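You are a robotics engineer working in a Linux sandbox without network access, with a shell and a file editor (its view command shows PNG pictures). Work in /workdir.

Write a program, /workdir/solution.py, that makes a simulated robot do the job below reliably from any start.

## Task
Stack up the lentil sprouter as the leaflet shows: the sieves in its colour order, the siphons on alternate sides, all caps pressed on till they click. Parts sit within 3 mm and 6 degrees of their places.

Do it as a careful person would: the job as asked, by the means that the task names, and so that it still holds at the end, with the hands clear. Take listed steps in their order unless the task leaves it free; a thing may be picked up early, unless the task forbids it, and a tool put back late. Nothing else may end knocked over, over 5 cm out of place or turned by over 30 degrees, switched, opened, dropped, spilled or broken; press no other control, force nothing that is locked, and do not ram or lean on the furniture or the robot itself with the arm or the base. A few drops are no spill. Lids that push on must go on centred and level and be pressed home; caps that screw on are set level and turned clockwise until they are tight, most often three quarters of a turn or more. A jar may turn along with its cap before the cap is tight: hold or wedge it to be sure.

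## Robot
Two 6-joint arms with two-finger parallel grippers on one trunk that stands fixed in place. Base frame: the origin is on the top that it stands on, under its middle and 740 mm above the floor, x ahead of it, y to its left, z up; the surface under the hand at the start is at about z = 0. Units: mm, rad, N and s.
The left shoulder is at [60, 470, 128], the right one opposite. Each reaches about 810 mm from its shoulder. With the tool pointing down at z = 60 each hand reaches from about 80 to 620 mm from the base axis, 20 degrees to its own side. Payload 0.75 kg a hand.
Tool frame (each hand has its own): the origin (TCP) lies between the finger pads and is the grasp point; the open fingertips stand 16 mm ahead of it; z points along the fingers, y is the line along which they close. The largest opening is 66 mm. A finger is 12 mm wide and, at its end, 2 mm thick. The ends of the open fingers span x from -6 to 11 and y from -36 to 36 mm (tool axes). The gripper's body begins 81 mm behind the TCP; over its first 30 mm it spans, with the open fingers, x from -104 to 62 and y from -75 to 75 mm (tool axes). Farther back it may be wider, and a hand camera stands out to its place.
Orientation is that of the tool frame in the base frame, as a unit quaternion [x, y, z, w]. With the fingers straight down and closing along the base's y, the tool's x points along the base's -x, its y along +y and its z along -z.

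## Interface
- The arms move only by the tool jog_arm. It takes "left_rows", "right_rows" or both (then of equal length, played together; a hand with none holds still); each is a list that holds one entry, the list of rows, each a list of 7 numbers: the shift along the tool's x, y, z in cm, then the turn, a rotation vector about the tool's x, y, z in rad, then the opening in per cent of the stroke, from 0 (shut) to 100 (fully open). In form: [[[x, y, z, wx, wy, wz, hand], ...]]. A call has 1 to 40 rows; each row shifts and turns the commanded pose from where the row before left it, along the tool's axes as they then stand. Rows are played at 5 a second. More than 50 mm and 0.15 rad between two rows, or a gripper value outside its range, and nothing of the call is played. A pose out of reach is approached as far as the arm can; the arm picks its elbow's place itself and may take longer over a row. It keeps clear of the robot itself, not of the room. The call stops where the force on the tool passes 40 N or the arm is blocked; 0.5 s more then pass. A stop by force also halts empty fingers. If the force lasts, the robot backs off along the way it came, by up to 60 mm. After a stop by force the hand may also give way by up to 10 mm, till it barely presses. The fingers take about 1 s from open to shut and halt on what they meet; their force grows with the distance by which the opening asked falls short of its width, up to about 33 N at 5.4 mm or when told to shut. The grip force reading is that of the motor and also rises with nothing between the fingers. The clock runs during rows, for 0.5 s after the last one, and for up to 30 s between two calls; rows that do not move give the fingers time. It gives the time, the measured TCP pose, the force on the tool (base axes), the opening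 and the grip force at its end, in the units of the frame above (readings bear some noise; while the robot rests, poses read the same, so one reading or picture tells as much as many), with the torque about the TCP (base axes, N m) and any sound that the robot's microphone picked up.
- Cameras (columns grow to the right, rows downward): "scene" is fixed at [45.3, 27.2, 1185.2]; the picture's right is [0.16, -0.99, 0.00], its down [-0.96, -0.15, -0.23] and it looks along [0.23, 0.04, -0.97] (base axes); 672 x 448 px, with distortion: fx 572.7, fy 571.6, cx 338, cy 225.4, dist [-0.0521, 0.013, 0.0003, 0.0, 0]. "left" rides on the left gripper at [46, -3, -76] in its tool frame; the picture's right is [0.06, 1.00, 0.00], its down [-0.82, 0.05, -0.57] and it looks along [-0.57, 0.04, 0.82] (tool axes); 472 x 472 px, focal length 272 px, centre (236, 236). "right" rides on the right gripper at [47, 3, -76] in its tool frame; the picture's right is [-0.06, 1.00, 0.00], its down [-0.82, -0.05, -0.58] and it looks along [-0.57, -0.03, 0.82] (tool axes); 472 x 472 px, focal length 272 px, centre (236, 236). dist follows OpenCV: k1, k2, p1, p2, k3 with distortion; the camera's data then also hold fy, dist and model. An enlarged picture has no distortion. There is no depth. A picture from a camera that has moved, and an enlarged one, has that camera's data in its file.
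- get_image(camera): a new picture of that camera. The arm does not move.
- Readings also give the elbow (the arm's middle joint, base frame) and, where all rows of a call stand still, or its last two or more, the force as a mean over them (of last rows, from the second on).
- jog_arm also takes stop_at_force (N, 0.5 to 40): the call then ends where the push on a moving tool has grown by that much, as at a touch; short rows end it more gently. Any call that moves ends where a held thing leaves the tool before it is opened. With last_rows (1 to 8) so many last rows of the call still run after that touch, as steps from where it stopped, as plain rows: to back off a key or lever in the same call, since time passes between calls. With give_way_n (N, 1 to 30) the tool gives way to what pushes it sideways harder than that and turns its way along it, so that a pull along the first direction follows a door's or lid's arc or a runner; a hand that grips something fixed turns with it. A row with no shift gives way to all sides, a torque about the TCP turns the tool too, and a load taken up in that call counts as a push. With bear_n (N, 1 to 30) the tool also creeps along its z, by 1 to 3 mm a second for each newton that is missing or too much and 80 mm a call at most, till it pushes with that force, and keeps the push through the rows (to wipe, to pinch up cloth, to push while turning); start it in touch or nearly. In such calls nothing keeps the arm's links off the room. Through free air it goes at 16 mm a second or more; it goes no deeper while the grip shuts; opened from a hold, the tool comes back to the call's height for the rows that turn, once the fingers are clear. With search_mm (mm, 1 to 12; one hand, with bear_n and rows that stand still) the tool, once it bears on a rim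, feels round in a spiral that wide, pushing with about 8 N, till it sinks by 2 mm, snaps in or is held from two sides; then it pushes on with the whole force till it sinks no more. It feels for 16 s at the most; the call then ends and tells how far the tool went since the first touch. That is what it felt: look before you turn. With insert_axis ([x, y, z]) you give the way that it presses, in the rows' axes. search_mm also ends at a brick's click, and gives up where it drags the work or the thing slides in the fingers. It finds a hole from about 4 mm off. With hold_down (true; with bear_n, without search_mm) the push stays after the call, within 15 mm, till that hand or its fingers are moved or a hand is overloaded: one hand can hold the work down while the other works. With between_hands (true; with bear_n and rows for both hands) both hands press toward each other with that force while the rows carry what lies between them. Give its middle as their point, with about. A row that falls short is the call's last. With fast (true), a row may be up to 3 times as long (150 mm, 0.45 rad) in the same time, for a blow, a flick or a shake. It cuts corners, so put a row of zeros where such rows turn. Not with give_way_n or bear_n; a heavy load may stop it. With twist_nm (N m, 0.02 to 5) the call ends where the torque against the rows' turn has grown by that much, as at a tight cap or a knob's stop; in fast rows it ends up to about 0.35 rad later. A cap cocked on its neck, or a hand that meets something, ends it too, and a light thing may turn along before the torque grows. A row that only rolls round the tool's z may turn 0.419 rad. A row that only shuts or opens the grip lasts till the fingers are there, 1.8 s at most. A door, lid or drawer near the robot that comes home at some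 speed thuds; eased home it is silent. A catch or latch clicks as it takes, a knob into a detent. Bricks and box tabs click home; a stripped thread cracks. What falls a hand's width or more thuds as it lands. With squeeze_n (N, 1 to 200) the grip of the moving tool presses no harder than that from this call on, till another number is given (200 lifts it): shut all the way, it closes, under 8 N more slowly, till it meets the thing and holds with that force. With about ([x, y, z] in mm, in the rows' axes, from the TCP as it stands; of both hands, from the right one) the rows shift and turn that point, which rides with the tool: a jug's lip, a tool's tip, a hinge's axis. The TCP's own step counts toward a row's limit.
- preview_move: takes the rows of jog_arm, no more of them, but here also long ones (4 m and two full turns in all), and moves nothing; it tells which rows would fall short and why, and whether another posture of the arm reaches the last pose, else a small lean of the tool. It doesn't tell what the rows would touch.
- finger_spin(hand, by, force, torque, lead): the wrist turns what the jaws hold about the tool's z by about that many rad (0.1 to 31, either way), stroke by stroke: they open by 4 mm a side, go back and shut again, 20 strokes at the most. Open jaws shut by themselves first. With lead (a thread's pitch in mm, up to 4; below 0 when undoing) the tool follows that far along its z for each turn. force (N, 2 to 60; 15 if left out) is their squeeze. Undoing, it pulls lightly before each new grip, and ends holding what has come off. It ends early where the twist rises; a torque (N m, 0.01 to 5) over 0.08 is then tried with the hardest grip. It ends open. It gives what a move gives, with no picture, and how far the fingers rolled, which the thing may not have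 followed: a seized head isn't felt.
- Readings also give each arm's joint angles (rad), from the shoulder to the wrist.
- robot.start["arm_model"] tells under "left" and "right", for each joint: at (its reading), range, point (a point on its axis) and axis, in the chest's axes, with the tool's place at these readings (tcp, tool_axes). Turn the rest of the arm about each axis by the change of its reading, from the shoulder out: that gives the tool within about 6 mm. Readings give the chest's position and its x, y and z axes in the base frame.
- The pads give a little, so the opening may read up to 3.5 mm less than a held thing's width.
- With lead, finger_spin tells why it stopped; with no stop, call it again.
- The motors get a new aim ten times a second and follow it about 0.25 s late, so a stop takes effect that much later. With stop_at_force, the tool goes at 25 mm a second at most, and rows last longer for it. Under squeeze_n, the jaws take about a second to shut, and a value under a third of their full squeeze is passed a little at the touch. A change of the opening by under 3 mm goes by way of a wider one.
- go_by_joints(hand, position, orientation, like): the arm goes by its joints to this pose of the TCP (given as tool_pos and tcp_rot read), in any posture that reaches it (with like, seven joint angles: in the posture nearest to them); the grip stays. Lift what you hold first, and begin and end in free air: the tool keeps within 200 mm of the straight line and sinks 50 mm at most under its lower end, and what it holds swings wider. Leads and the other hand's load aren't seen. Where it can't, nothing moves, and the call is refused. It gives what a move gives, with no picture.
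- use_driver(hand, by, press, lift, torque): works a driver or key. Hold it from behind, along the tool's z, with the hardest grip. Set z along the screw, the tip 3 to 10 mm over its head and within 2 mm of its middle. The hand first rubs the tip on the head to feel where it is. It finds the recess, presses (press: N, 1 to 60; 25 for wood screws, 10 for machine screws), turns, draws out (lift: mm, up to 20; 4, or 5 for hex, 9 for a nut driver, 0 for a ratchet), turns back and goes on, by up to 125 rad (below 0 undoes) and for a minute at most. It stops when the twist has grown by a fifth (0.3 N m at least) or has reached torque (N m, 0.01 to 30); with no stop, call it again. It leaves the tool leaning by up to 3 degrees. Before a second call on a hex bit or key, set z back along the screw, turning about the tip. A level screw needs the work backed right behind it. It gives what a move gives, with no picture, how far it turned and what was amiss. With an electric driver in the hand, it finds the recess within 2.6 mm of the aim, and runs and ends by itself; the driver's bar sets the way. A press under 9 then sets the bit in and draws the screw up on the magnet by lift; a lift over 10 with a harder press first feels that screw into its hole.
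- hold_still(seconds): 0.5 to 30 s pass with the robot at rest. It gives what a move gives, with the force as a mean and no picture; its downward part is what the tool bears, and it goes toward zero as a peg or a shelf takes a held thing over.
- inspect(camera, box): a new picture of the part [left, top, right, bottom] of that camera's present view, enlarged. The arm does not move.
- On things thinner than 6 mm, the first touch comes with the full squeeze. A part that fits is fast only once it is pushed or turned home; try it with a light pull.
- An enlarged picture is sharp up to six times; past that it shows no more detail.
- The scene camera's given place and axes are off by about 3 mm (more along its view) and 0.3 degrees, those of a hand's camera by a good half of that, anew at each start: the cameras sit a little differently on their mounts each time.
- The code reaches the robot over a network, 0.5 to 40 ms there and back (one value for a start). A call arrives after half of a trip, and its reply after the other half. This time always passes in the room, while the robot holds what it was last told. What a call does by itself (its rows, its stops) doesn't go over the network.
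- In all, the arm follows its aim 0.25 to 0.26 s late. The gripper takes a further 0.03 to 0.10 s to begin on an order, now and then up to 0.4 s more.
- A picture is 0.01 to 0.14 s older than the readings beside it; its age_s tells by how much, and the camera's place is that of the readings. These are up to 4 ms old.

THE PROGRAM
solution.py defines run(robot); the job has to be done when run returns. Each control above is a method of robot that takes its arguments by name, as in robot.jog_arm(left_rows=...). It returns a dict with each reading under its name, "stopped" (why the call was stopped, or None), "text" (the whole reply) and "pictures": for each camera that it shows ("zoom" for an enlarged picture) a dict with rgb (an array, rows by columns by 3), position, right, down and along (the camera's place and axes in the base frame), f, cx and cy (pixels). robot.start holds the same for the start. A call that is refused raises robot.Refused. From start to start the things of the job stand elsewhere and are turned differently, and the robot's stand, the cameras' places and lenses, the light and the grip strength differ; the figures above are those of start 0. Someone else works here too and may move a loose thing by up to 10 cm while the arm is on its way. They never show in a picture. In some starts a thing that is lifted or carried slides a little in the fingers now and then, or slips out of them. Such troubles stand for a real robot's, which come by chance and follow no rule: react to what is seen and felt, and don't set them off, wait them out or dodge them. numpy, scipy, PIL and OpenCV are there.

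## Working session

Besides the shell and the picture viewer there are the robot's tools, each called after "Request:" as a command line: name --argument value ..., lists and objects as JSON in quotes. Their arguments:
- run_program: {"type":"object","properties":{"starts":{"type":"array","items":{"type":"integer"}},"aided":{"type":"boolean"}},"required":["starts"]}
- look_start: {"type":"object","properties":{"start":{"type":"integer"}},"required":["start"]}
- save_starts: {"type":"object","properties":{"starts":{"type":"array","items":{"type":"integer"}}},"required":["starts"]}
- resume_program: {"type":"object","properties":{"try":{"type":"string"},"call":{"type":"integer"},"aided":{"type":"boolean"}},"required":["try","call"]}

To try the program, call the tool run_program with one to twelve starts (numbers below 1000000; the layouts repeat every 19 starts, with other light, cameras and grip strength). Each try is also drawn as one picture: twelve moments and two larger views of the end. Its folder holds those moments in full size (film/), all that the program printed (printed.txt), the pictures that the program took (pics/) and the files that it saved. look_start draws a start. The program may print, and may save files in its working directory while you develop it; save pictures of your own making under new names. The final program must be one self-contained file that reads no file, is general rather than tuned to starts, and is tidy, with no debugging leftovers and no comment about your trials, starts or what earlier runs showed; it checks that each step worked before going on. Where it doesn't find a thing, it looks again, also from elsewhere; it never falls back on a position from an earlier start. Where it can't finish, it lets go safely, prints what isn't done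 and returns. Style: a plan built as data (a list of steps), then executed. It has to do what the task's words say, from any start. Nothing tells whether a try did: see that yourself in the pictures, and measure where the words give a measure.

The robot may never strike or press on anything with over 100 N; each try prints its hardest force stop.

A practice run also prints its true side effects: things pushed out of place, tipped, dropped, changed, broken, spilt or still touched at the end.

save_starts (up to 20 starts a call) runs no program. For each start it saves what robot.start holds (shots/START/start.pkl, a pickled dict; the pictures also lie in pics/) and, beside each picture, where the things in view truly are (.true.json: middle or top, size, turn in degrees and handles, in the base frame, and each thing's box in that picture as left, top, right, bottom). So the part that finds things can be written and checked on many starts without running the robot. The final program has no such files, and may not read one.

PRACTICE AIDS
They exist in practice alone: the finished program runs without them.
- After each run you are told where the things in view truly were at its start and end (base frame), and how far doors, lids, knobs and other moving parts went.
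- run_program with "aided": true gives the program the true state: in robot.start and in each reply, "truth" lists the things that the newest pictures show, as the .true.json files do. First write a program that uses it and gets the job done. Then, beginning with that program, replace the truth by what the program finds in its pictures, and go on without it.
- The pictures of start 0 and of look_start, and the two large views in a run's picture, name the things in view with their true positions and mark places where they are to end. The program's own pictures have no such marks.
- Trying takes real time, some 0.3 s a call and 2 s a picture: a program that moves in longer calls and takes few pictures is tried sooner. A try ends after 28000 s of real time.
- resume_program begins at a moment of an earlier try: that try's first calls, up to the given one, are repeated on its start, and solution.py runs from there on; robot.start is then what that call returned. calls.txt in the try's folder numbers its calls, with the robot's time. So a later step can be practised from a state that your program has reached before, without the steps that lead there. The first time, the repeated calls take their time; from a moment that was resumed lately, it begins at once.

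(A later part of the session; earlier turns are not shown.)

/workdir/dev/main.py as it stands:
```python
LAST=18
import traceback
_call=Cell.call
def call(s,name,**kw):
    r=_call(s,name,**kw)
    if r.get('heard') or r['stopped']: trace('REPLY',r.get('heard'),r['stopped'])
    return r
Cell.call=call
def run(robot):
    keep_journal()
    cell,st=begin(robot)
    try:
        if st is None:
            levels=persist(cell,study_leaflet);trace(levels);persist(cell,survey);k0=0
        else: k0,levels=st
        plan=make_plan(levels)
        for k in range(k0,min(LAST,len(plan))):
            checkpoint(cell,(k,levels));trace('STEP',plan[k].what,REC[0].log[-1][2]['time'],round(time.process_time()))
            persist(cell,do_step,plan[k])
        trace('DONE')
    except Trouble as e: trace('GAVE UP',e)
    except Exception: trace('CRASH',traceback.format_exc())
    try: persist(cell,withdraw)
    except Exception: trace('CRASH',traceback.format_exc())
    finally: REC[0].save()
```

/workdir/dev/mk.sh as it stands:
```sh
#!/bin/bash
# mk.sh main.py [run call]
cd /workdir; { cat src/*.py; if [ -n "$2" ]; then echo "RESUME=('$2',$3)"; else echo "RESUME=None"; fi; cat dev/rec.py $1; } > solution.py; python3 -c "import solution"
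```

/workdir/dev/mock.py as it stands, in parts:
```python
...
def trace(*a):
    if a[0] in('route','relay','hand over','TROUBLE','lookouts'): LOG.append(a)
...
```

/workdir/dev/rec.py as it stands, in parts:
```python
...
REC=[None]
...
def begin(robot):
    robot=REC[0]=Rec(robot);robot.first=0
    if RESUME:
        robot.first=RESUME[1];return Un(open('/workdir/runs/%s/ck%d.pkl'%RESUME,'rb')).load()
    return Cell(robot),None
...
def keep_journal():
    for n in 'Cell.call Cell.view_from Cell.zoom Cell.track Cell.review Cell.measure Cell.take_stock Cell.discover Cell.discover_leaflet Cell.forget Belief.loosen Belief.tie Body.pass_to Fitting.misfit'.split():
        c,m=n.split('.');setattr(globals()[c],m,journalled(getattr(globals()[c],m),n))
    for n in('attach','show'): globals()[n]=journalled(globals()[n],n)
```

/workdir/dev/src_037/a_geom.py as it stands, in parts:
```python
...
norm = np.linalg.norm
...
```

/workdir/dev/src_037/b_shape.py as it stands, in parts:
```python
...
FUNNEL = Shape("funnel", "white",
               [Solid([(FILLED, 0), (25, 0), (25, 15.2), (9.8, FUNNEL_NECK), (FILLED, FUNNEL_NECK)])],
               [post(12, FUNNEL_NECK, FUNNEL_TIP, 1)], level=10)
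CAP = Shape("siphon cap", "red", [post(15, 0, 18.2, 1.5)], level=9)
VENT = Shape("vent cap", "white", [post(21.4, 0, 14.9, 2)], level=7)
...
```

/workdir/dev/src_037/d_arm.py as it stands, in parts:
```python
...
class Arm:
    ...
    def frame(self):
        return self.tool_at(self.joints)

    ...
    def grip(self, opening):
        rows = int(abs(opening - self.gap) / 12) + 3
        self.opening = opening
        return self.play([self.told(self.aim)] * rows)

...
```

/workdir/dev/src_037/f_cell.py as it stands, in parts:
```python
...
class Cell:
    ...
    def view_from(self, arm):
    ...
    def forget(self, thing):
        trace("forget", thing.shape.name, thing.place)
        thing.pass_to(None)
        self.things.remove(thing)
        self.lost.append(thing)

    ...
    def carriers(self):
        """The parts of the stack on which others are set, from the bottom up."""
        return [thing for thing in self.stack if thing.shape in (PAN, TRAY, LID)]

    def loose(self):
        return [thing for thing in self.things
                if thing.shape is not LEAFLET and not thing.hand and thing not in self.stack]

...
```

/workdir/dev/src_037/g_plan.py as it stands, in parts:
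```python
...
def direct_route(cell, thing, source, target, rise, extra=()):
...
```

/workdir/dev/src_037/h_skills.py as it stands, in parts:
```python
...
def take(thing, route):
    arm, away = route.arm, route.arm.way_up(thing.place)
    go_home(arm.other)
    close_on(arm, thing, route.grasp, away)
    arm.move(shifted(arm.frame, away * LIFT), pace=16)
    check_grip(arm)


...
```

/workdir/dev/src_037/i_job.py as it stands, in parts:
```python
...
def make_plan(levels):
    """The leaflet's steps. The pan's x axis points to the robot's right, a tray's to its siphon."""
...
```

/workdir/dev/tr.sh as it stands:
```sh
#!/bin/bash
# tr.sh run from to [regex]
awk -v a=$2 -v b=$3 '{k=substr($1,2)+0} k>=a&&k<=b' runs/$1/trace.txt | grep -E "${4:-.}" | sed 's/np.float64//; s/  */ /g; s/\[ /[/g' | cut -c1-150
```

```bash
cd /workdir && cut -c1-220 runs/039_start124/trace.txt; ls runs/039_start124
```

```text
[5] add leaflet [628.56 193.6  143.33]
[5] [('green', np.True_), ('orange', np.False_), ('blue', np.True_), ('yellow', np.False_), ('purple', np.True_)]
[12] add purple sieve [220.03 420.29   0.  ]
[12] add siphon cap [334.36 459.58   0.  ]
[12] add green sieve [144.36 218.19   0.  ]
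[12] add siphon cap [205.75  39.65   0.  ]
[12] add siphon cap [314.65 -29.24   0.  ]
[12] add siphon cap [142.43  88.06   0.  ]
[12] add drip pan [400.87  76.85   0.  ]
[12] add siphon cap [369.7 290.4   0. ]
[12] add yellow sieve [479.55 277.81   0.  ]
[12] add blue sieve [427.04 458.9    0.  ]
[12] add orange sieve [311.31 225.34   0.  ]
[12] add vent cap [232.98 298.73   0.  ]
[12] add tray [ 416.29 -405.33    0.  ]
[12] add funnel [249.17  -7.87   0.  ]
[12] add tray [129.03 -95.34   0.  ]
[14] stock H drip  0.98/0.62 yello 0.98/0.93 orang 1.00/0.92 funne 1.00/0.29 sipho 0.96/1.00
[16] add tray [ 401.38 -146.86    0.  ]
[16] stock H drip  0.99/0.55 funne 0.83/0.64 sipho 0.99/1.00 tray 0.98/0.80
[18] stock H sipho 1.00/1.00 sipho 1.00/1.00 sipho 1.00/1.00 vent  0.94/1.00
[20] stock H yello 1.00/0.80 blue  1.00/0.78 sipho 0.99/0.72
[23] add tray [ 607.75 -148.1     0.  ]
[23] add lid [ 570.53 -264.25    0.  ]
[23] stock H tray 0.98/0.94 funne 1.00/0.12 sipho 0.51/1.00 tray 1.00/0.94 lid 0.99/0.47
[25] stock H drip  0.99/1.00 yello 1.00/0.90 orang 0.90/0.81
[27] add tray [ 236.38 -298.34    0.  ]
[27] stock H tray 1.00/0.95 sipho 1.00/1.00 sipho 1.00/1.00 tray 1.00/0.43
[29] stock H tray 0.94/0.90 lid 1.00/0.92
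[29] DONE 
leaflet [626.56 192.41 143.78] 
purple sieve [218.54 418.19  -0.  ] 
siphon cap [333.22 459.21  -0.12] 
green sieve [143.59 217.06  -0.  ] 
siphon cap [205.43  39.2   -0.08] 
siphon cap [314.13 -29.86   0.03] 
siphon cap [142.23  87.46  -0.13] 
drip pan [399.81  75.9    0.06] 
siphon cap [369.02 291.04  -0.14] 
yellow sieve [478.15 276.87   0.1 ] 
blue sieve [426.06 459.53   0.09] 
orange sieve [310.13 224.25   0.09] 
vent cap [231.63 297.43   0.08] 
tray [ 416.7  -405.08   -0.02] 
funnel [248.78  -8.03   0.07] 
tray [128.92 -95.59   0.03] 
tray [ 401.04 -146.32   -0.04] 
tray [ 605.72 -151.99   -0.01] 
lid [ 567.13 -267.35   -0.01] 
tray [ 236.34 -298.83   -0.01]
calls.txt
film
film.png
journal.pkl
log.pkl
pics
printed.txt
solution.py
trace.txt
v0014_l_stock.jpg
v0016_l_stock.jpg
v0018_l_stock.jpg
v0020_l_stock.jpg
v0023_r_stock.jpg
v0025_r_stock.jpg
v0027_r_stock.jpg
v0029_r_stock.jpg
```

```bash
cd /workdir && cut -c1-110 runs/037_start124/calls.txt | sed -n 1,130p | awk '{printf "%s | ", substr($0,1,42); if (NR%4==0) print ""}'; cat dev/pv.py
```

```text
1 0.8 s go_by_joints | 2 2.8 s jog_arm | 3 3.5 s go_by_joints | 4 7.7 s jog_arm | 
5 7.8 s inspect | 6 8.2 s inspect | 7 8.2 s inspect | 8 8.2 s inspect | 
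9 8.3 s inspect | 10 8.3 s inspect | 11 8.3 s inspect | 12 8.4 s inspect | 
13 41.1 s jog_arm | 14 41.1 s get_image | 15 45.0 s jog_arm | 16 45.0 s get_image | 
17 50.4 s jog_arm | 18 50.4 s get_image | 19 58.3 s jog_arm | 20 58.4 s get_image | 
21 62.8 s jog_arm | 22 65.6 s jog_arm | 23 65.6 s get_image | 24 69.9 s jog_arm | 
25 69.9 s get_image | 26 74.7 s jog_arm | 27 74.8 s get_image | 28 82.7 s jog_arm | 
29 82.7 s get_image | 30 86.2 s jog_arm | 31 86.2 s get_image | 32 89.7 s jog_arm | 
33 89.7 s get_image | 34 91.8 s jog_arm | 35 91.9 s get_image | 36 94.7 s jog_arm | 
37 94.7 s get_image | 38 97.7 s jog_arm | 39 97.7 s get_image | 40 99.8 s jog_arm | 
41 99.8 s get_image | 42 102.8 s jog_arm | 43 102.8 s get_image | 44 105.6 s jog_arm | 
45 105.7 s get_image | 46 107.6 s jog_arm | 47 107.6 s get_image | 48 110.6 s jog_arm | 
49 110.6 s get_image | 50 113.9 s jog_arm | 51 113.9 s get_image | 52 115.9 s jog_arm | 
53 115.9 s get_image | 54 118.6 s jog_arm | 55 118.6 s get_image | 56 121.6 s jog_arm | 
57 121.6 s get_image | 58 126.0 s jog_arm | 59 127.8 s jog_arm | 60 127.8 s get_image | 
61 131.3 s jog_arm | 62 131.3 s get_image | 63 133.3 s jog_arm | 64 133.3 s get_image | 
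65 136.2 s jog_arm | 66 136.2 s get_image | 67 139.2 s jog_arm | 68 139.3 s get_image | 
69 141.2 s jog_arm | 70 141.2 s get_image | 71 144.3 s jog_arm | 72 144.3 s get_image | 
73 147.1 s jog_arm | 74 147.1 s get_image | 75 149.1 s jog_arm | 76 149.1 s get_image | 
77 152.2 s jog_arm | 78 152.2 s get_image | 79 155.4 s jog_arm | 80 155.4 s get_image | 
81 157.3 s jog_arm | 82 157.3 s get_image | 83 160.1 s jog_arm | 84 160.1 s get_image | 
85 163.0 s jog_arm | 86 163.0 s get_image | 87 171.1 s jog_arm | 88 175.7 s jog_arm | 
89 175.7 s get_image | 90 177.8 s jog_arm | 91 177.8 s get_image | 92 179.9 s jog_arm | 
93 181.6 s jog_arm | 94 183.6 s jog_arm | 95 189.4 s jog_arm | 96 189.5 s get_image | 
97 193.6 s jog_arm | 98 193.6 s get_image | 99 195.5 s jog_arm | 100 201.5 s jog_arm | 
101 201.5 s get_image | 102 203.5 s jog_arm | 103 205.6 s jog_arm | 104 205.6 s get_image | 
105 207.4 s jog_arm | 106 209.0 s jog_arm | 107 210.7 s jog_arm | 108 212.5 s jog_arm | 
109 212.5 s get_image | 110 219.4 s jog_arm | 111 223.5 s jog_arm | 112 223.5 s get_image | 
113 225.5 s jog_arm | 114 225.5 s get_image | 115 227.5 s jog_arm | 116 229.4 s jog_arm | 
117 231.3 s jog_arm | 118 235.3 s jog_arm | 119 235.4 s get_image | 120 238.7 s jog_arm | 
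121 238.7 s get_image | 122 238.8 s get_image | 123 240.6 s jog_arm | 124 246.7 s jog_arm | 
125 246.7 s get_image | 126 248.5 s jog_arm | 127 250.1 s jog_arm | 128 252.0 s jog_arm | 
129 252.0 s get_image | 130 252.2 s get_image | import cv2,glob,numpy as np,re,sys
run,a,n=sys.argv[1],int(sys.argv[2]),int(sys.argv[3])
F=sorted(glob.glob(f'runs/{run}/pics/*.png'),key=lambda f:int(re.search(r'pics/(\d+)',f)[1]))[3:]
L=[l.split() for l in open(f'runs/{run}/calls.txt')];C=[l[0] for l in L if l[3] in('get_image','inspect')]
S=[(c,f) for c,f in zip(C,F) if int(c)>=a][:n]
ims=[cv2.putText(cv2.resize(cv2.imread(f),(400,400)),c+' '+f.split('_')[-1][0],(5,20),0,.6,(0,255,255),2) for c,f in S]
cv2.imwrite('view/a.jpg',np.vstack([np.hstack(ims[i:i+4]) for i in range(0,n,4)]))
```

View /workdir/runs/039_start124/v0023_r_stock.jpg

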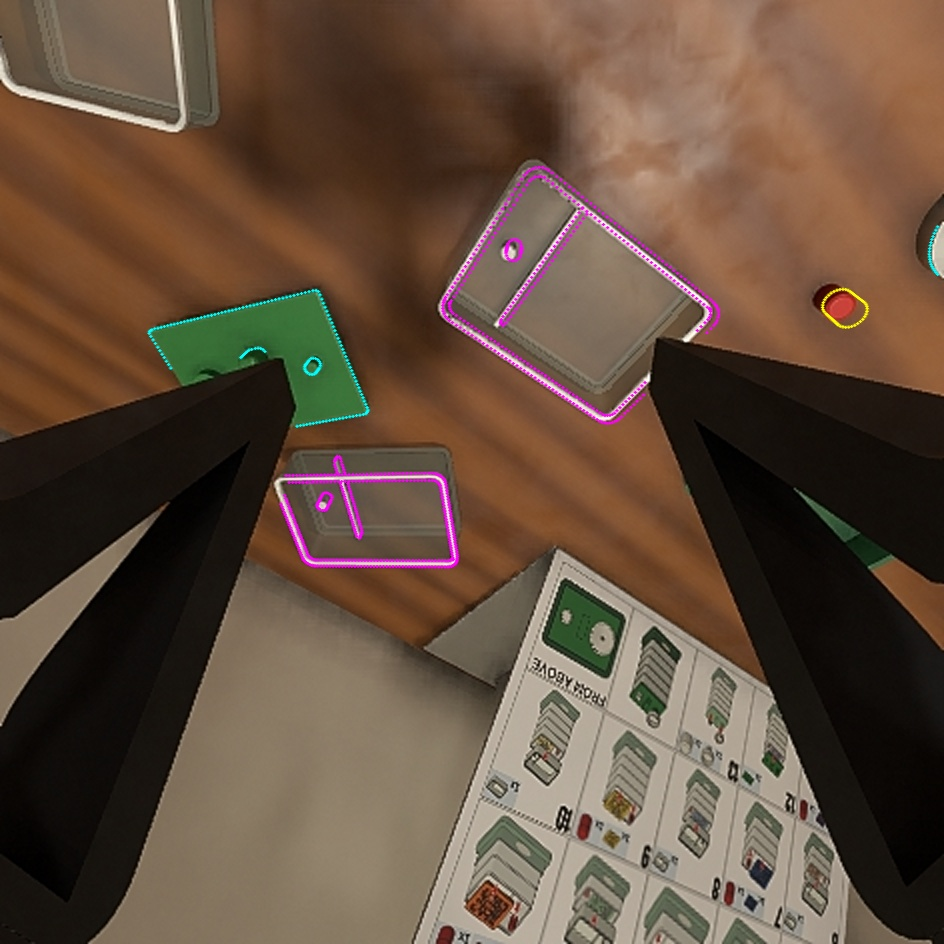

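```bash
cd /workdir && ls -d runs/*/ | wc -l; grep -l "STEP vent" runs/*/trace.txt | wc -l; grep -H "TROUBLE\|GAVE" runs/0{1[5-9],2,3}*/trace.txt | cut -c1-150 | sed 's/runs\///; s/\/trace.txt//' | head -90
```

```text
175
51
017_start0:[159] TROUBLE the orange sieve lies otherwise than it seemed to
017_start0:[259] TROUBLE the blue sieve lies otherwise than it seemed to
017_start0:[353] TROUBLE the yellow sieve lies otherwise than it seemed to
017_start0:[365] TROUBLE the stack is not where it was seen
017_start0:[369] TROUBLE the right arm stopped short: None
017_start0:[371] TROUBLE there is no place to set the yellow sieve down
017_start0:[371] TROUBLE there is no place to set the yellow sieve down
017_start0:[371] TROUBLE there is no place to set the yellow sieve down
017_start0:[371] TROUBLE there is no place to set the yellow sieve down
017_start0:[371] GAVE UP there is no place to set the yellow sieve down
017_start0:[371] TROUBLE there is no place to set the yellow sieve down
017_start0:[371] TROUBLE there is no place to set the yellow sieve down
017_start0:[371] TROUBLE there is no place to set the yellow sieve down
017_start0:[371] TROUBLE there is no place to set the yellow sieve down
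017_start0:[371] TROUBLE there is no place to set the yellow sieve down
017_start0:[371] TROUBLE there is no place to set the yellow sieve down
017_start0:[371] TROUBLE there is no place to set the yellow sieve down
017_start11:[88] TROUBLE the tray would not go into its place
017_start11:[154] TROUBLE the tray would not go into its place
017_start11:[218] TROUBLE the tray would not go into its place
017_start11:[286] TROUBLE the tray would not go into its place
017_start11:[353] TROUBLE the tray would not go into its place
017_start11:[420] TROUBLE the tray would not go into its place
017_start11:[488] TROUBLE the tray would not go into its place
017_start11:[488] GAVE UP the tray would not go into its place
017_start12:[102] TROUBLE the siphon cap has slid too far in the fingers
017_start12:[104] TROUBLE there is no place to set the siphon cap down
017_start12:[104] TROUBLE there is no place to set the siphon cap down
017_start12:[104] TROUBLE there is no place to set the siphon cap down
017_start12:[104] TROUBLE there is no place to set the siphon cap down
017_start12:[104] TROUBLE there is no place to set the siphon cap down
017_start12:[104] TROUBLE there is no place to set the siphon cap down
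017_start12:[104] GAVE UP there is no place to set the siphon cap down
017_start12:[104] TROUBLE there is no place to set the siphon cap down
017_start12:[104] TROUBLE there is no place to set the siphon cap down
017_start12:[104] TROUBLE there is no place to set the siphon cap down
017_start12:[104] TROUBLE there is no place to set the siphon cap down
017_start12:[104] TROUBLE there is no place to set the siphon cap down
017_start12:[104] TROUBLE there is no place to set the siphon cap down
017_start12:[104] TROUBLE there is no place to set the siphon cap down
017_start13:[92] TROUBLE the green sieve lies otherwise than it seemed to
017_start13:[182] TROUBLE the tray does not sit level in its place
017_start13:[348] TROUBLE the blue sieve lies otherwise than it seemed to
017_start14:[19] TROUBLE the leaflet could not be read
017_start14:[35] TROUBLE the leaflet could not be read
017_start14:[51] TROUBLE the leaflet could not be read
017_start14:[67] TROUBLE the leaflet could not be read
017_start14:[83] TROUBLE the leaflet could not be read
017_start14:[99] TROUBLE the leaflet could not be read
017_start14:[115] TROUBLE the leaflet could not be read
017_start14:[115] GAVE UP the leaflet could not be read
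017_start16:[198] TROUBLE the orange sieve lies otherwise than it seemed to
017_start16:[531] TROUBLE the tray would not go into its place
017_start16:[614] TROUBLE the tray would not go into its place
017_start16:[655] TROUBLE the purple sieve lies otherwise than it seemed to
017_start16:[720] TROUBLE the fingers did not close on the lid
017_start16:[731] TROUBLE the fingers did not close on the lid
017_start16:[742] TROUBLE the fingers did not close on the lid
017_start16:[753] TROUBLE the fingers did not close on the lid
017_start16:[764] TROUBLE the fingers did not close on the lid
017_start16:[775] TROUBLE the fingers did not close on the lid
017_start16:[786] TROUBLE the fingers did not close on the lid
017_start16:[786] GAVE UP the fingers did not close on the lid
017_start2:[93] TROUBLE the tray would not go into its place
017_start2:[159] TROUBLE the tray would not go into its place
017_start2:[216] TROUBLE the green sieve lies otherwise than it seemed to
017_start2:[482] TROUBLE the blue sieve would not go into its place
017_start2:[555] TROUBLE the stack is not where it was seen
017_start2:[584] TROUBLE the stack is not where it was seen
017_start2:[599] TROUBLE the right arm stopped short: None
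017_start2:[608] TROUBLE the fingers did not close on the siphon cap
017_start2:[616] TROUBLE the fingers did not close on the siphon cap
017_start2:[624] TROUBLE the fingers did not close on the siphon cap
017_start2:[632] TROUBLE the fingers did not close on the siphon cap
017_start2:[632] GAVE UP the fingers did not close on the siphon cap
017_start5:[61] TROUBLE the green sieve lies otherwise than it seemed to
017_start5:[130] TROUBLE the siphon cap has slid too far in the fingers
017_start5:[143] TROUBLE the siphon cap is not where it was seen
017_start5:[168] TROUBLE the siphon cap has slid too far in the fingers
017_start5:[200] TROUBLE the siphon cap has slid too far in the fingers
017_start5:[233] TROUBLE the siphon cap has slid too far in the fingers
017_start5:[235] TROUBLE there is no place to set the siphon cap down
017_start5:[235] TROUBLE there is no place to set the siphon cap down
017_start5:[235] GAVE UP there is no place to set the siphon cap down
017_start5:[235] TROUBLE there is no place to set the siphon cap down
017_start5:[235] TROUBLE there is no place to set the siphon cap down
017_start5:[235] TROUBLE there is no place to set the siphon cap down
017_start5:[235] TROUBLE there is no place to set the siphon cap down
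017_start5:[235] TROUBLE there is no place to set the siphon cap down
017_start5:[235] TROUBLE there is no place to set the siphon cap down
```

```bash
cd /workdir && sed -n 55,80p runs/037_start121/calls.txt | tr '\n' '|'; python3 dev/pv.py 037_start121 57 8
```

```text
55 123.2 s jog_arm|56 131.4 s jog_arm|57 131.4 s get_image|58 135.9 s jog_arm|59 135.9 s get_image|60 137.9 s jog_arm|61 138.0 s get_image|62 139.9 s jog_arm|63 141.9 s jog_arm|64 143.8 s jog_arm|65 148.7 s jog_arm|66 148.8 s get_image|67 152.5 s jog_arm|68 153.2 s go_by_joints|69 157.4 s jog_arm|70 158.1 s go_by_joints|71 161.9 s jog_arm|72 161.9 s get_image|73 164.1 s jog_arm|74 164.1 s get_image|75 168.8 s jog_arm|76 172.8 s jog_arm|77 172.8 s get_image|78 177.5 s jog_arm|79 177.5 s inspect|80 177.8 s inspect|
```

View /workdir/view/a.jpg

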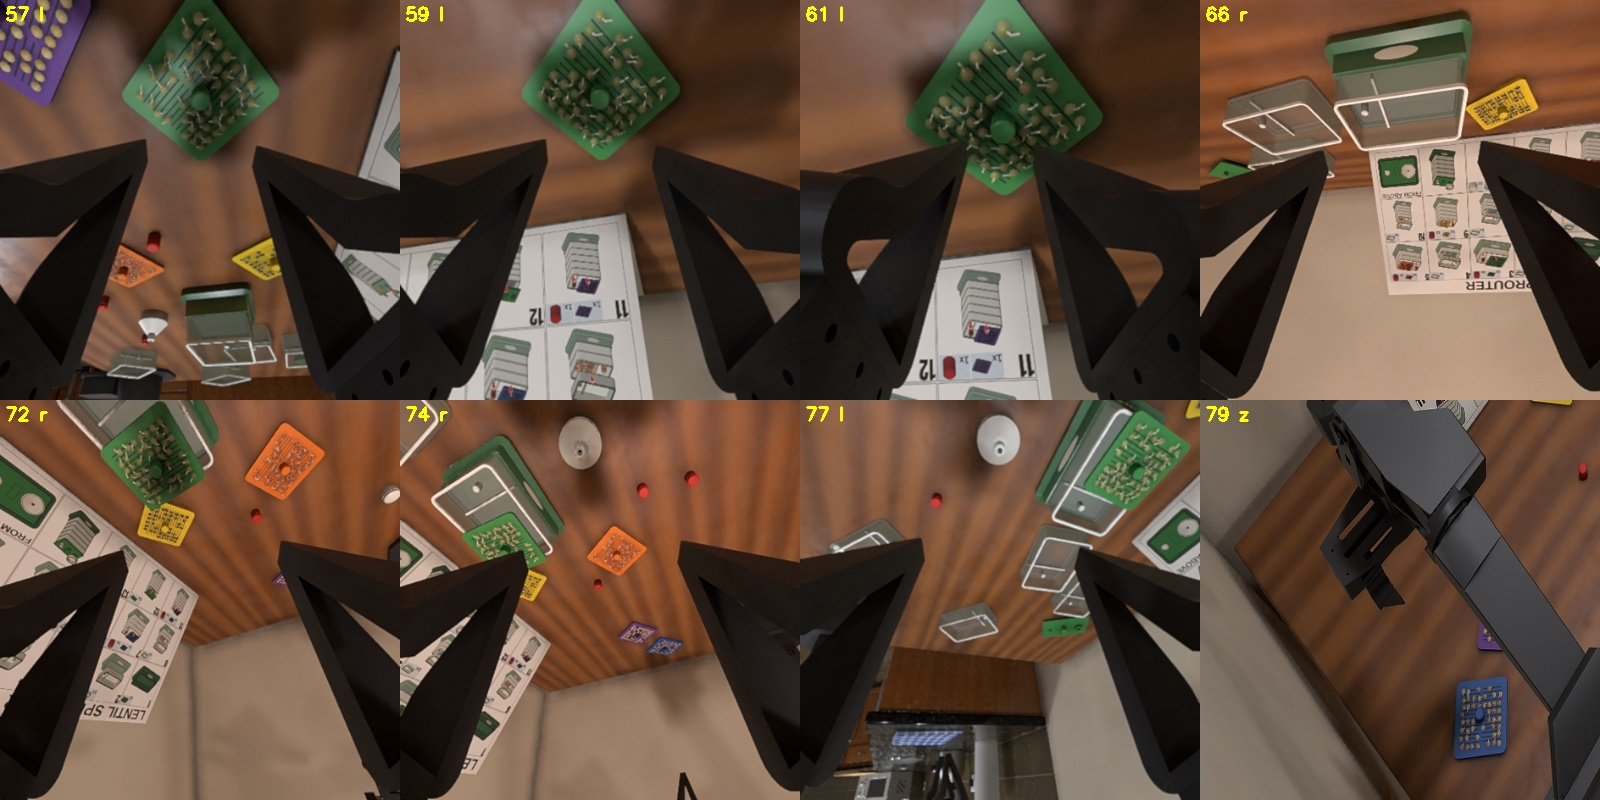

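```bash
cd /workdir && grep -H "TROUBLE\|GAVE" runs/0{2,3}*/trace.txt | cut -c1-130 | sed 's/runs\///; s/\/trace.txt//; s/TROUBLE//' | uniq | awk -F: '{k=$1; if(c[k]++<4) print}' | head -60; echo; grep -h "REPLY" runs/0*/trace.txt | sed 's/^\[[0-9]*\] //' | sed 's/[0-9.]\+/N/g' | sort | uniq -c | sort -rn | cut -c1-260 | head -20
```

```text
021_start57:[143]  the orange sieve lies otherwise than it seemed to
021_start57:[233]  the blue sieve lies otherwise than it seemed to
021_start57:[309]  the yellow sieve lies otherwise than it seemed to
021_start57:[351]  the yellow sieve does not sit level in its place
021_start62:[56]  the green sieve lies otherwise than it seemed to
021_start62:[131]  the orange sieve lies otherwise than it seemed to
021_start62:[221]  the blue sieve lies otherwise than it seemed to
021_start62:[318]  the yellow sieve does not sit level in its place
021_start63:[95]  the green sieve lies otherwise than it seemed to
021_start63:[172]  the orange sieve lies otherwise than it seemed to
021_start63:[246]  the tray is not where it was seen
021_start63:[275]  the blue sieve lies otherwise than it seemed to
021_start68:[56]  the green sieve lies otherwise than it seemed to
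021_start68:[295]  the yellow sieve lies otherwise than it seemed to
021_start68:[386]  the purple sieve lies otherwise than it seemed to
021_start68:[506]  the siphon cap would not go into its place
021_start69:[289]  the yellow sieve lies otherwise than it seemed to
021_start69:[363]  the purple sieve lies otherwise than it seemed to
021_start69:[433]  the lid is not where it was seen
021_start70:[59]  the green sieve lies otherwise than it seemed to
021_start70:[216]  the blue sieve lies otherwise than it seemed to
021_start70:[292]  the yellow sieve lies otherwise than it seemed to
021_start71:[55]  the green sieve lies otherwise than it seemed to
021_start71:[312]  the yellow sieve lies otherwise than it seemed to
021_start71:[626]  the vent cap would not go into its place
021_start72:[59]  the green sieve lies otherwise than it seemed to
021_start72:[63]  the green sieve is not where it was seen
021_start72:[69]  the green sieve lies otherwise than it seemed to
021_start72:[222]  the blue sieve lies otherwise than it seemed to
021_start73:[130]  the orange sieve lies otherwise than it seemed to
021_start73:[394]  the purple sieve lies otherwise than it seemed to
021_start75:[56]  the green sieve lies otherwise than it seemed to
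021_start75:[210]  the blue sieve lies otherwise than it seemed to
021_start75:[284]  the yellow sieve lies otherwise than it seemed to
022_start58:[241]  the blue sieve lies otherwise than it seemed to
022_start59:[55]  the green sieve lies otherwise than it seemed to
022_start59:[182]  the tray is not where it was seen
022_start59:[281]  the yellow sieve lies otherwise than it seemed to
022_start60:[361]  the purple sieve lies otherwise than it seemed to
022_start61:[40]  the tray is not where it was seen
022_start61:[216]  the blue sieve lies otherwise than it seemed to
022_start61:[298]  the yellow sieve lies otherwise than it seemed to
022_start64:[96]  the green sieve lies otherwise than it seemed to
022_start64:[171]  the orange sieve lies otherwise than it seemed to
022_start64:[246]  the blue sieve lies otherwise than it seemed to
022_start64:[326]  the yellow sieve lies otherwise than it seemed to
022_start65:[135]  the orange sieve lies otherwise than it seemed to
022_start65:[290]  the yellow sieve lies otherwise than it seemed to
022_start65:[366]  the purple sieve lies otherwise than it seemed to
022_start65:[425]  the lid slipped out of the fingers
022_start66:[70]  the green sieve lies otherwise than it seemed to
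022_start66:[227]  the blue sieve lies otherwise than it seemed to
022_start66:[308]  the yellow sieve lies otherwise than it seemed to
022_start66:[388]  the purple sieve lies otherwise than it seemed to
022_start67:[33]  the tray is not where it was seen
022_start67:[304]  the yellow sieve lies otherwise than it seemed to
022_start67:[385]  the purple sieve lies otherwise than it seemed to
022_start72:[63]  the green sieve lies otherwise than it seemed to
022_start72:[216]  the blue sieve lies otherwise than it seemed to
022_start72:[297]  the yellow sieve lies otherwise than it seemed to

    309 REPLY snap None
     16 REPLY snap stopped in row N (left hand): it sank and bears again, or is held from two sides; the commanded pose is now the measured one
      5 REPLY snap stopped in row N (right hand): it sank and bears again, or is held from two sides; the commanded pose is now the measured one
      2 REPLY None stopped in row N (left hand): it sank and bears again, or is held from two sides; the commanded pose is now the measured one
      1 REPLY pop None
      1 REPLY None stopped in row N (right hand): the held thing left the tool; the commanded pose is now the measured one
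      1 REPLY None stopped in row N (right hand): it sank and bears again, or is held from two sides; the commanded pose is now the measured one
      1 REPLY None stopped in row N (left hand): the arm was blocked (upper arm on something outside); the commanded pose is now the measured one
```

```bash
cd /workdir && grep -H "slipped\|left the tool" runs/0*/trace.txt | cut -c1-170; bash dev/tr.sh 022_start65 415 440 | cut -c1-170 | head -40; for d in runs/0{23,33,37}*/; do echo -n "$(basename $d):$(grep -c go_by $d/calls.txt)/$(grep -c inspect $d/calls.txt)/$(wc -l < $d/calls.txt) "; done
```

```text
runs/022_start65/trace.txt:[425] TROUBLE the lid slipped out of the fingers
runs/026_start92/trace.txt:[38] REPLY None stopped in row 7 (right hand): the held thing left the tool; the commanded pose is now the measured one
runs/028_start103/trace.txt:[427] TROUBLE the lid slipped out of the fingers
[415] settle [0.65 0.66 -1.8 ]
[417] STEP lid 864.5 168
[417] route lid [578.52 -337.49 -0. ] 5.437834872469914 ('right', (1, (-0.6981317007977318)))
[420] take H lid 1.00/1.00
[422] take H lid 1.00/0.83
[423] settle [-0.1 -0.04 0.96]
[424] gap 34.8
[425] forget lid [578.74 -338.2 63.63]
[425] TROUBLE the lid slipped out of the fingers
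[427] add lid [572.77 -346.02 0. ]
[427] stock H lid 1.00/0.81
[427] route lid [572.9 -345.66 -0.01] 5.379905723524093 ('right', (1, (-0.6981317007977318)))
[429] take H lid 1.00/1.00
[431] take H lid 1.00/0.84
[432] settle [-0.12 -0.55 0.83]
[433] gap 34.9
[434] lookouts [(-75, (1.0)), (0, np.float64(0.5))]
[436] base H tray 0.93/0.78
[438] own H lid 1.00/0.72
[439] moved tray 0.6246985610930335
[439] look H tray 0.89/0.36 lid 0.92/0.93
[439] misfit [-0.2 -1.52 24.85 0.75 0.12 -0.29] 25.7 err [-1.15 -1.75 0.5 ] tilt 0
023_start76:9/10/562 023_start77:6/9/540 023_start78:4/8/488 023_start79:4/10/485 023_start80:4/10/497 023_start81:10/6/526 023_start82:4/10/512 023_start83:8/10/568 023_start84:5/9/496 023_start85:9/7/502 033_start106:8/9/537 033_start107:4/9/490 033_start108:7/8/528 033_start109:6/11/541 033_start110:4/9/487 033_start111:6/6/542 033_start112:3/49/801 033_start113:6/9/571 033_start114:8/9/510 033_start115:5/10/500 033_start116:9/4/556 033_start117:4/9/485 037_start118:9/9/510 037_start119:8/9/529 037_start120:4/7/509 037_start121:4/83/696 037_start122:4/8/475 037_start123:6/9/535 037_start124:7/50/995 037_start125:5/8/534 037_start126:4/10/485 037_start127:6/9/526 
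```

```bash
cd /workdir && bash dev/tr.sh 026_start92 28 52 | cut -c1-170 | head -30; bash dev/tr.sh 028_start103 418 432 | cut -c1-170; cat > dev/probe.py <<'E'
def run(robot):
    print(robot.start['text'])
    print([t for t in robot.start.get('truth',[]) if 'green' in t['name']])
E
cp dev/probe.py solution.py
```

```text
[28] stock H tray 0.97/0.84
[30] add lid [622.4 -298.86 0. ]
[30] stock H tray 0.95/0.89 lid 1.00/0.95
[31] STEP tray 1 82.6 63
[31] route tray [334.4 -167.77 0.01] 0.9745846631638648 ('right', (12, (0.13962634015954636)))
[33] take H tray 0.87/0.66
[35] take H tray 0.78/0.55
[36] settle [0.06 -1.28 -0.3 ]
[37] gap 2.4
[38] REPLY None stopped in row 7 (right hand): the held thing left the tool; the commanded pose is now the measured one
[38] TROUBLE the right arm stopped short
[38] forget tray [334.48 -169. 64.01]
[41] add tray [331. -167.82 0. ]
[41] stock H tray 0.98/0.96 tray 1.00/0.86
[41] route tray [331.14 -167.95 0.02] 0.969531271356501 ('right', (12, (0.13962634015954636)))
[43] take H tray 0.89/0.66
[45] take H tray 0.80/0.55
[46] settle [0.66 -1.21 -1.15]
[47] gap 2.0
[48] lookouts [(-90, (0.9)), (-30, np.float64(1.4))]
[51] base H drip 1.00/0.89
[421] take H lid 1.00/1.00
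[423] take H lid 1.00/0.84
[424] settle [1.59 1.08 -1.21]
[425] settle [1.1 0.57 -1.24]
[426] gap 35.5
[427] forget lid [574.09 -340.94 64.33]
[427] TROUBLE the lid slipped out of the fingers
[429] add lid [572.45 -347.68 0. ]
[429] stock H lid 1.00/0.81
[429] route lid [572.54 -347.35 -0.01] 5.403721007926258 ('right', (1, (-0.6981317007977318)))
[431] take H lid 1.00/1.00
```

Request:
resume_program --try "037_start121" --call 67 --aided true

```text
start 121: the program ran to its end; ended at 152 s after 0 calls; force stops 0; side effects: none; picture: runs/040_start121/film.png
truly, at the start (base frame, mm): drip pan middle [393.0, -1.0, 20.0], turned -90.0 degrees; sprouting tray middle [287.0, -182.0, 20.0], turned -97.0 degrees; green seed sieve middle [433.0, 336.0, 9.0], turned 124.0 degrees; sprouting tray middle [129.0, -249.0, 20.0], turned 46.0 degrees; orange seed sieve middle [290.0, 147.0, 9.0], turned -62.0 degrees; sprouting tray middle [427.0, -160.0, 20.0], turned -83.0 degrees; blue seed sieve middle [290.0, 502.0, 9.0], turned 132.0 degrees; sprouting tray middle [339.0, -403.0, 20.0], turned 42.0 degrees; yellow seed sieve middle [479.0, 127.0, 9.0], turned -58.0 degrees; sprouting tray middle [537.0, -220.0, 20.0], turned -87.0 degrees; purple seed sieve middle [337.0, 403.0, 9.0], turned -54.0 degrees; sprouter lid middle [596.0, -368.0, 15.0], turned -150.0 degrees; watering funnel middle [268.0, -21.0, 21.0], turned -90.0 degrees; siphon cap middle [212.0, -120.0, 9.0], turned -62.0 degrees; siphon cap middle [349.0, 197.0, 9.0], turned 59.0 degrees; siphon cap middle [153.0, 79.0, 9.0], turned -49.0 degrees
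truly, at the end (base frame, mm): drip pan middle [393.0, -1.0, 20.0], turned -90.0 degrees; sprouting tray middle [393.0, -1.0, 53.0], turned -90.0 degrees; green seed sieve middle [400.0, 24.0, 82.0], turned 87.0 degrees; sprouting tray middle [129.0, -249.0, 20.0], turned 46.0 degrees; orange seed sieve middle [290.0, 147.0, 9.0], turned -62.0 degrees; sprouting tray middle [427.0, -160.0, 20.0], turned -83.0 degrees; blue seed sieve middle [290.0, 502.0, 9.0], turned 132.0 degrees; sprouting tray middle [339.0, -403.0, 20.0], turned 42.0 degrees; yellow seed sieve middle [479.0, 127.0, 9.0], turned -58.0 degrees; sprouting tray middle [537.0, -220.0, 20.0], turned -87.0 degrees; purple seed sieve middle [337.0, 403.0, 9.0], turned -54.0 degrees; sprouter lid middle [596.0, -368.0, 15.0], turned -150.0 degrees; watering funnel middle [268.0, -21.0, 21.0], turned -90.0 degrees; siphon cap middle [212.0, -120.0, 9.0], turned -62.0 degrees; siphon cap middle [349.0, 197.0, 9.0], turned 59.0 degrees; siphon cap middle [153.0, 79.0, 9.0], turned -49.0 degrees
time: 152.5
left_tool_pos: [395.2, 19.6, 115.8]
left_tcp_rot: [0.374, 0.926, -0.046, 0.032]
left_force: [7.9, -10.8, 3.7]
left_ft_torque: [0.21, 0.11, 0.01]
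left_finger_gap: 0.0
left_grip_force: 25.9
left_joint angles: [0.915, 0.712, 0.0, 0.864, 0.047, 1.464, 0.141]
left_elbow: [206.2, 283.4, 316.0]
right_tool_pos: [260.7, 27.6, 187.3]
right_tcp_rot: [0.036, 0.939, 0.011, 0.341]
right_force: [-0.8, -3.8, -2.1]
right_ft_torque: [0.21, 0.03, 0.11]
right_finger_gap: 65.8
right_grip_force: 0.0
right_joint angles: [1.426, 0.534, 0.0, 1.089, -0.695, 1.442, 1.567]
right_elbow: [87.4, -267.1, 357.4]
left joints allow a turn about the tool's z of: [3.142, -2.793]
chest position: [0.2, -0.1, 128.0]
chest axes: [[1.0, 0.0, 0.0], [0.0, 1.0, 0.0], [0.0, 0.0, 1.0]]
stopped in row 14 (left hand): the held thing left the tool; the commanded pose is now the measured one
[{'name': 'green seed sieve', 'centre': [400.0, 24.0, 82.0], 'size': [76.0, 76.0, 18.0], 'yaw': 87.0, 'tilt': 0, 'foot_top_z': [73.0, 92.0]}]
```

```bash
cd /workdir && grep STEP runs/038_start121/trace.txt | cut -c1-40 | tr '\n' '|'; cat > dev/main4.py <<'E'
import traceback
def run(robot):
    keep_journal()
    cell,st=begin(robot)
    k0,levels=st
    plan=make_plan(levels)
    try:
        for thing in [t for t in cell.loose() if t.shape in (CAP,VENT,FUNNEL)]:
            step=next(s for s in plan if s.shape is thing.shape)
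            target=cell.carriers()[-1].frame@step.seat if thing.shape is not FUNNEL else thing.frame
            route=direct_route(cell,thing,thing.frame,target,step.rise)
            if not route.arm: continue
            try: take(thing,route)
            except Trouble as e: trace('T',e);continue
            arm=route.arm;p=thing.place
            arm.grip(arm.gap+8);arm.load=None;cell.forget(thing)
            v=cell.view_from(arm)
            T=REC[0].log[-1][2]['truth']
            trace('DROP',thing.shape.name,p,route.grasp.family,[t for t in T if norm(np.subtract(t['centre'],p)[:2])<60])
    except Exception: trace('CRASH',traceback.format_exc())
E
bash dev/mk.sh dev/main4.py 038_start121 57
```

```text
[35] STEP tray 1 79.7 49|[57] STEP green sieve 121.9 57|
```

Request:
resume_program --try "038_start121" --call 57 --aided true

```text
start 121: the program ran to its end; ended at 236 s after 66 calls; force stops 0; side effects: none; picture: runs/041_start121/film.png
truly, at the start (base frame, mm): drip pan middle [393.0, -1.0, 20.0], turned -90.0 degrees; sprouting tray middle [287.0, -182.0, 20.0], turned -97.0 degrees; green seed sieve middle [433.0, 336.0, 9.0], turned 124.0 degrees; sprouting tray middle [129.0, -249.0, 20.0], turned 46.0 degrees; orange seed sieve middle [290.0, 147.0, 9.0], turned -62.0 degrees; sprouting tray middle [427.0, -160.0, 20.0], turned -83.0 degrees; blue seed sieve middle [290.0, 502.0, 9.0], turned 132.0 degrees; sprouting tray middle [339.0, -403.0, 20.0], turned 42.0 degrees; yellow seed sieve middle [479.0, 127.0, 9.0], turned -58.0 degrees; sprouting tray middle [537.0, -220.0, 20.0], turned -87.0 degrees; purple seed sieve middle [337.0, 403.0, 9.0], turned -54.0 degrees; sprouter lid middle [596.0, -368.0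, 15.0], turned -150.0 degrees; watering funnel middle [268.0, -21.0, 21.0], turned -90.0 degrees; siphon cap middle [212.0, -120.0, 9.0], turned -62.0 degrees; siphon cap middle [349.0, 197.0, 9.0], turned 59.0 degrees; siphon cap middle [153.0, 79.0, 9.0], turned -49.0 degrees
truly, at the end (base frame, mm): drip pan middle [393.0, -1.0, 20.0], turned -90.0 degrees; sprouting tray middle [393.0, -1.0, 53.0], turned -90.0 degrees; green seed sieve middle [433.0, 336.0, 9.0], turned 124.0 degrees; sprouting tray middle [129.0, -249.0, 20.0], turned 46.0 degrees; orange seed sieve middle [290.0, 147.0, 9.0], turned -62.0 degrees; sprouting tray middle [427.0, -160.0, 20.0], turned -83.0 degrees; blue seed sieve middle [290.0, 502.0, 9.0], turned 132.0 degrees; sprouting tray middle [339.0, -403.0, 20.0], turned 42.0 degrees; yellow seed sieve middle [479.0, 127.0, 9.0], turned -58.0 degrees; sprouting tray middle [537.0, -220.0, 20.0], turned -87.0 degrees; purple seed sieve middle [337.0, 403.0, 9.0], turned -54.0 degrees; sprouter lid middle [596.0, -368.0, 15.0], turned -150.0 degrees; watering funnel middle [266.0, -19.0, 21.0], turned -87.0 degrees; siphon cap middle [212.0, -122.0, 9.0], turned -63.0 degrees; siphon cap middle [349.0, 200.0, 9.0], turned 71.0 degrees; siphon cap middle [147.0, 79.0, 9.0], turned -44.0 degrees
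```

```bash
cd /workdir && grep -A6 "DROP\|CRASH\|] T " $(ls -d runs/*/ | tail -1)trace.txt | grep "DROP\|CRASH\|] T \|Error" | cut -c1-330
```

```text
[67] DROP siphon cap [133.55 221.86  64.34] (0, np.float64(-0.2792526803190927)) []
[77] DROP siphon cap [ 213.67 -129.93   63.33] (0, np.float64(-0.13962634015954636)) [{'name': 'siphon cap', 'centre': [212.0, -122.0, 9.0], 'size': [15.0, 15.0, 18.0], 'yaw': -63.0, 'tilt': 0, 'foot_top_z': [0.0, 19.0]}]
[86] DROP siphon cap [219.06  56.45  64.25] (0, np.float64(-0.13962634015954636)) [{'name': 'siphon cap', 'centre': [216.0, 64.0, 9.0], 'size': [15.0, 15.0, 18.0], 'yaw': 173.0, 'tilt': 0, 'foot_top_z': [0.0, 19.0]}]
[95] DROP siphon cap [154.7   69.33  63.77] (0, np.float64(-0.13962634015954636)) [{'name': 'siphon cap', 'centre': [147.0, 79.0, 9.0], 'size': [15.0, 15.0, 18.0], 'yaw': -44.0, 'tilt': 0, 'foot_top_z': [0.0, 19.0]}]
[104] DROP funnel [270.32 -29.18  62.4 ] (0, np.float64(0.0)) [{'name': 'watering funnel', 'centre': [266.0, -19.0, 21.0], 'size': [50.0, 50.0, 42.0], 'yaw': -87.0, 'tilt': 180, 'foot_top_z': [0.0, 42.0]}]
[114] DROP siphon cap [353.05 192.37  64.17] (0, np.float64(-0.2792526803190927)) [{'name': 'siphon cap', 'centre': [349.0, 200.0, 9.0], 'size': [15.0, 15.0, 18.0], 'yaw': 71.0, 'tilt': 0, 'foot_top_z': [0.0, 19.0]}]
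[123] DROP vent cap [169.1  277.63  63.65] (0, np.float64(-0.4188790204786391)) []
```

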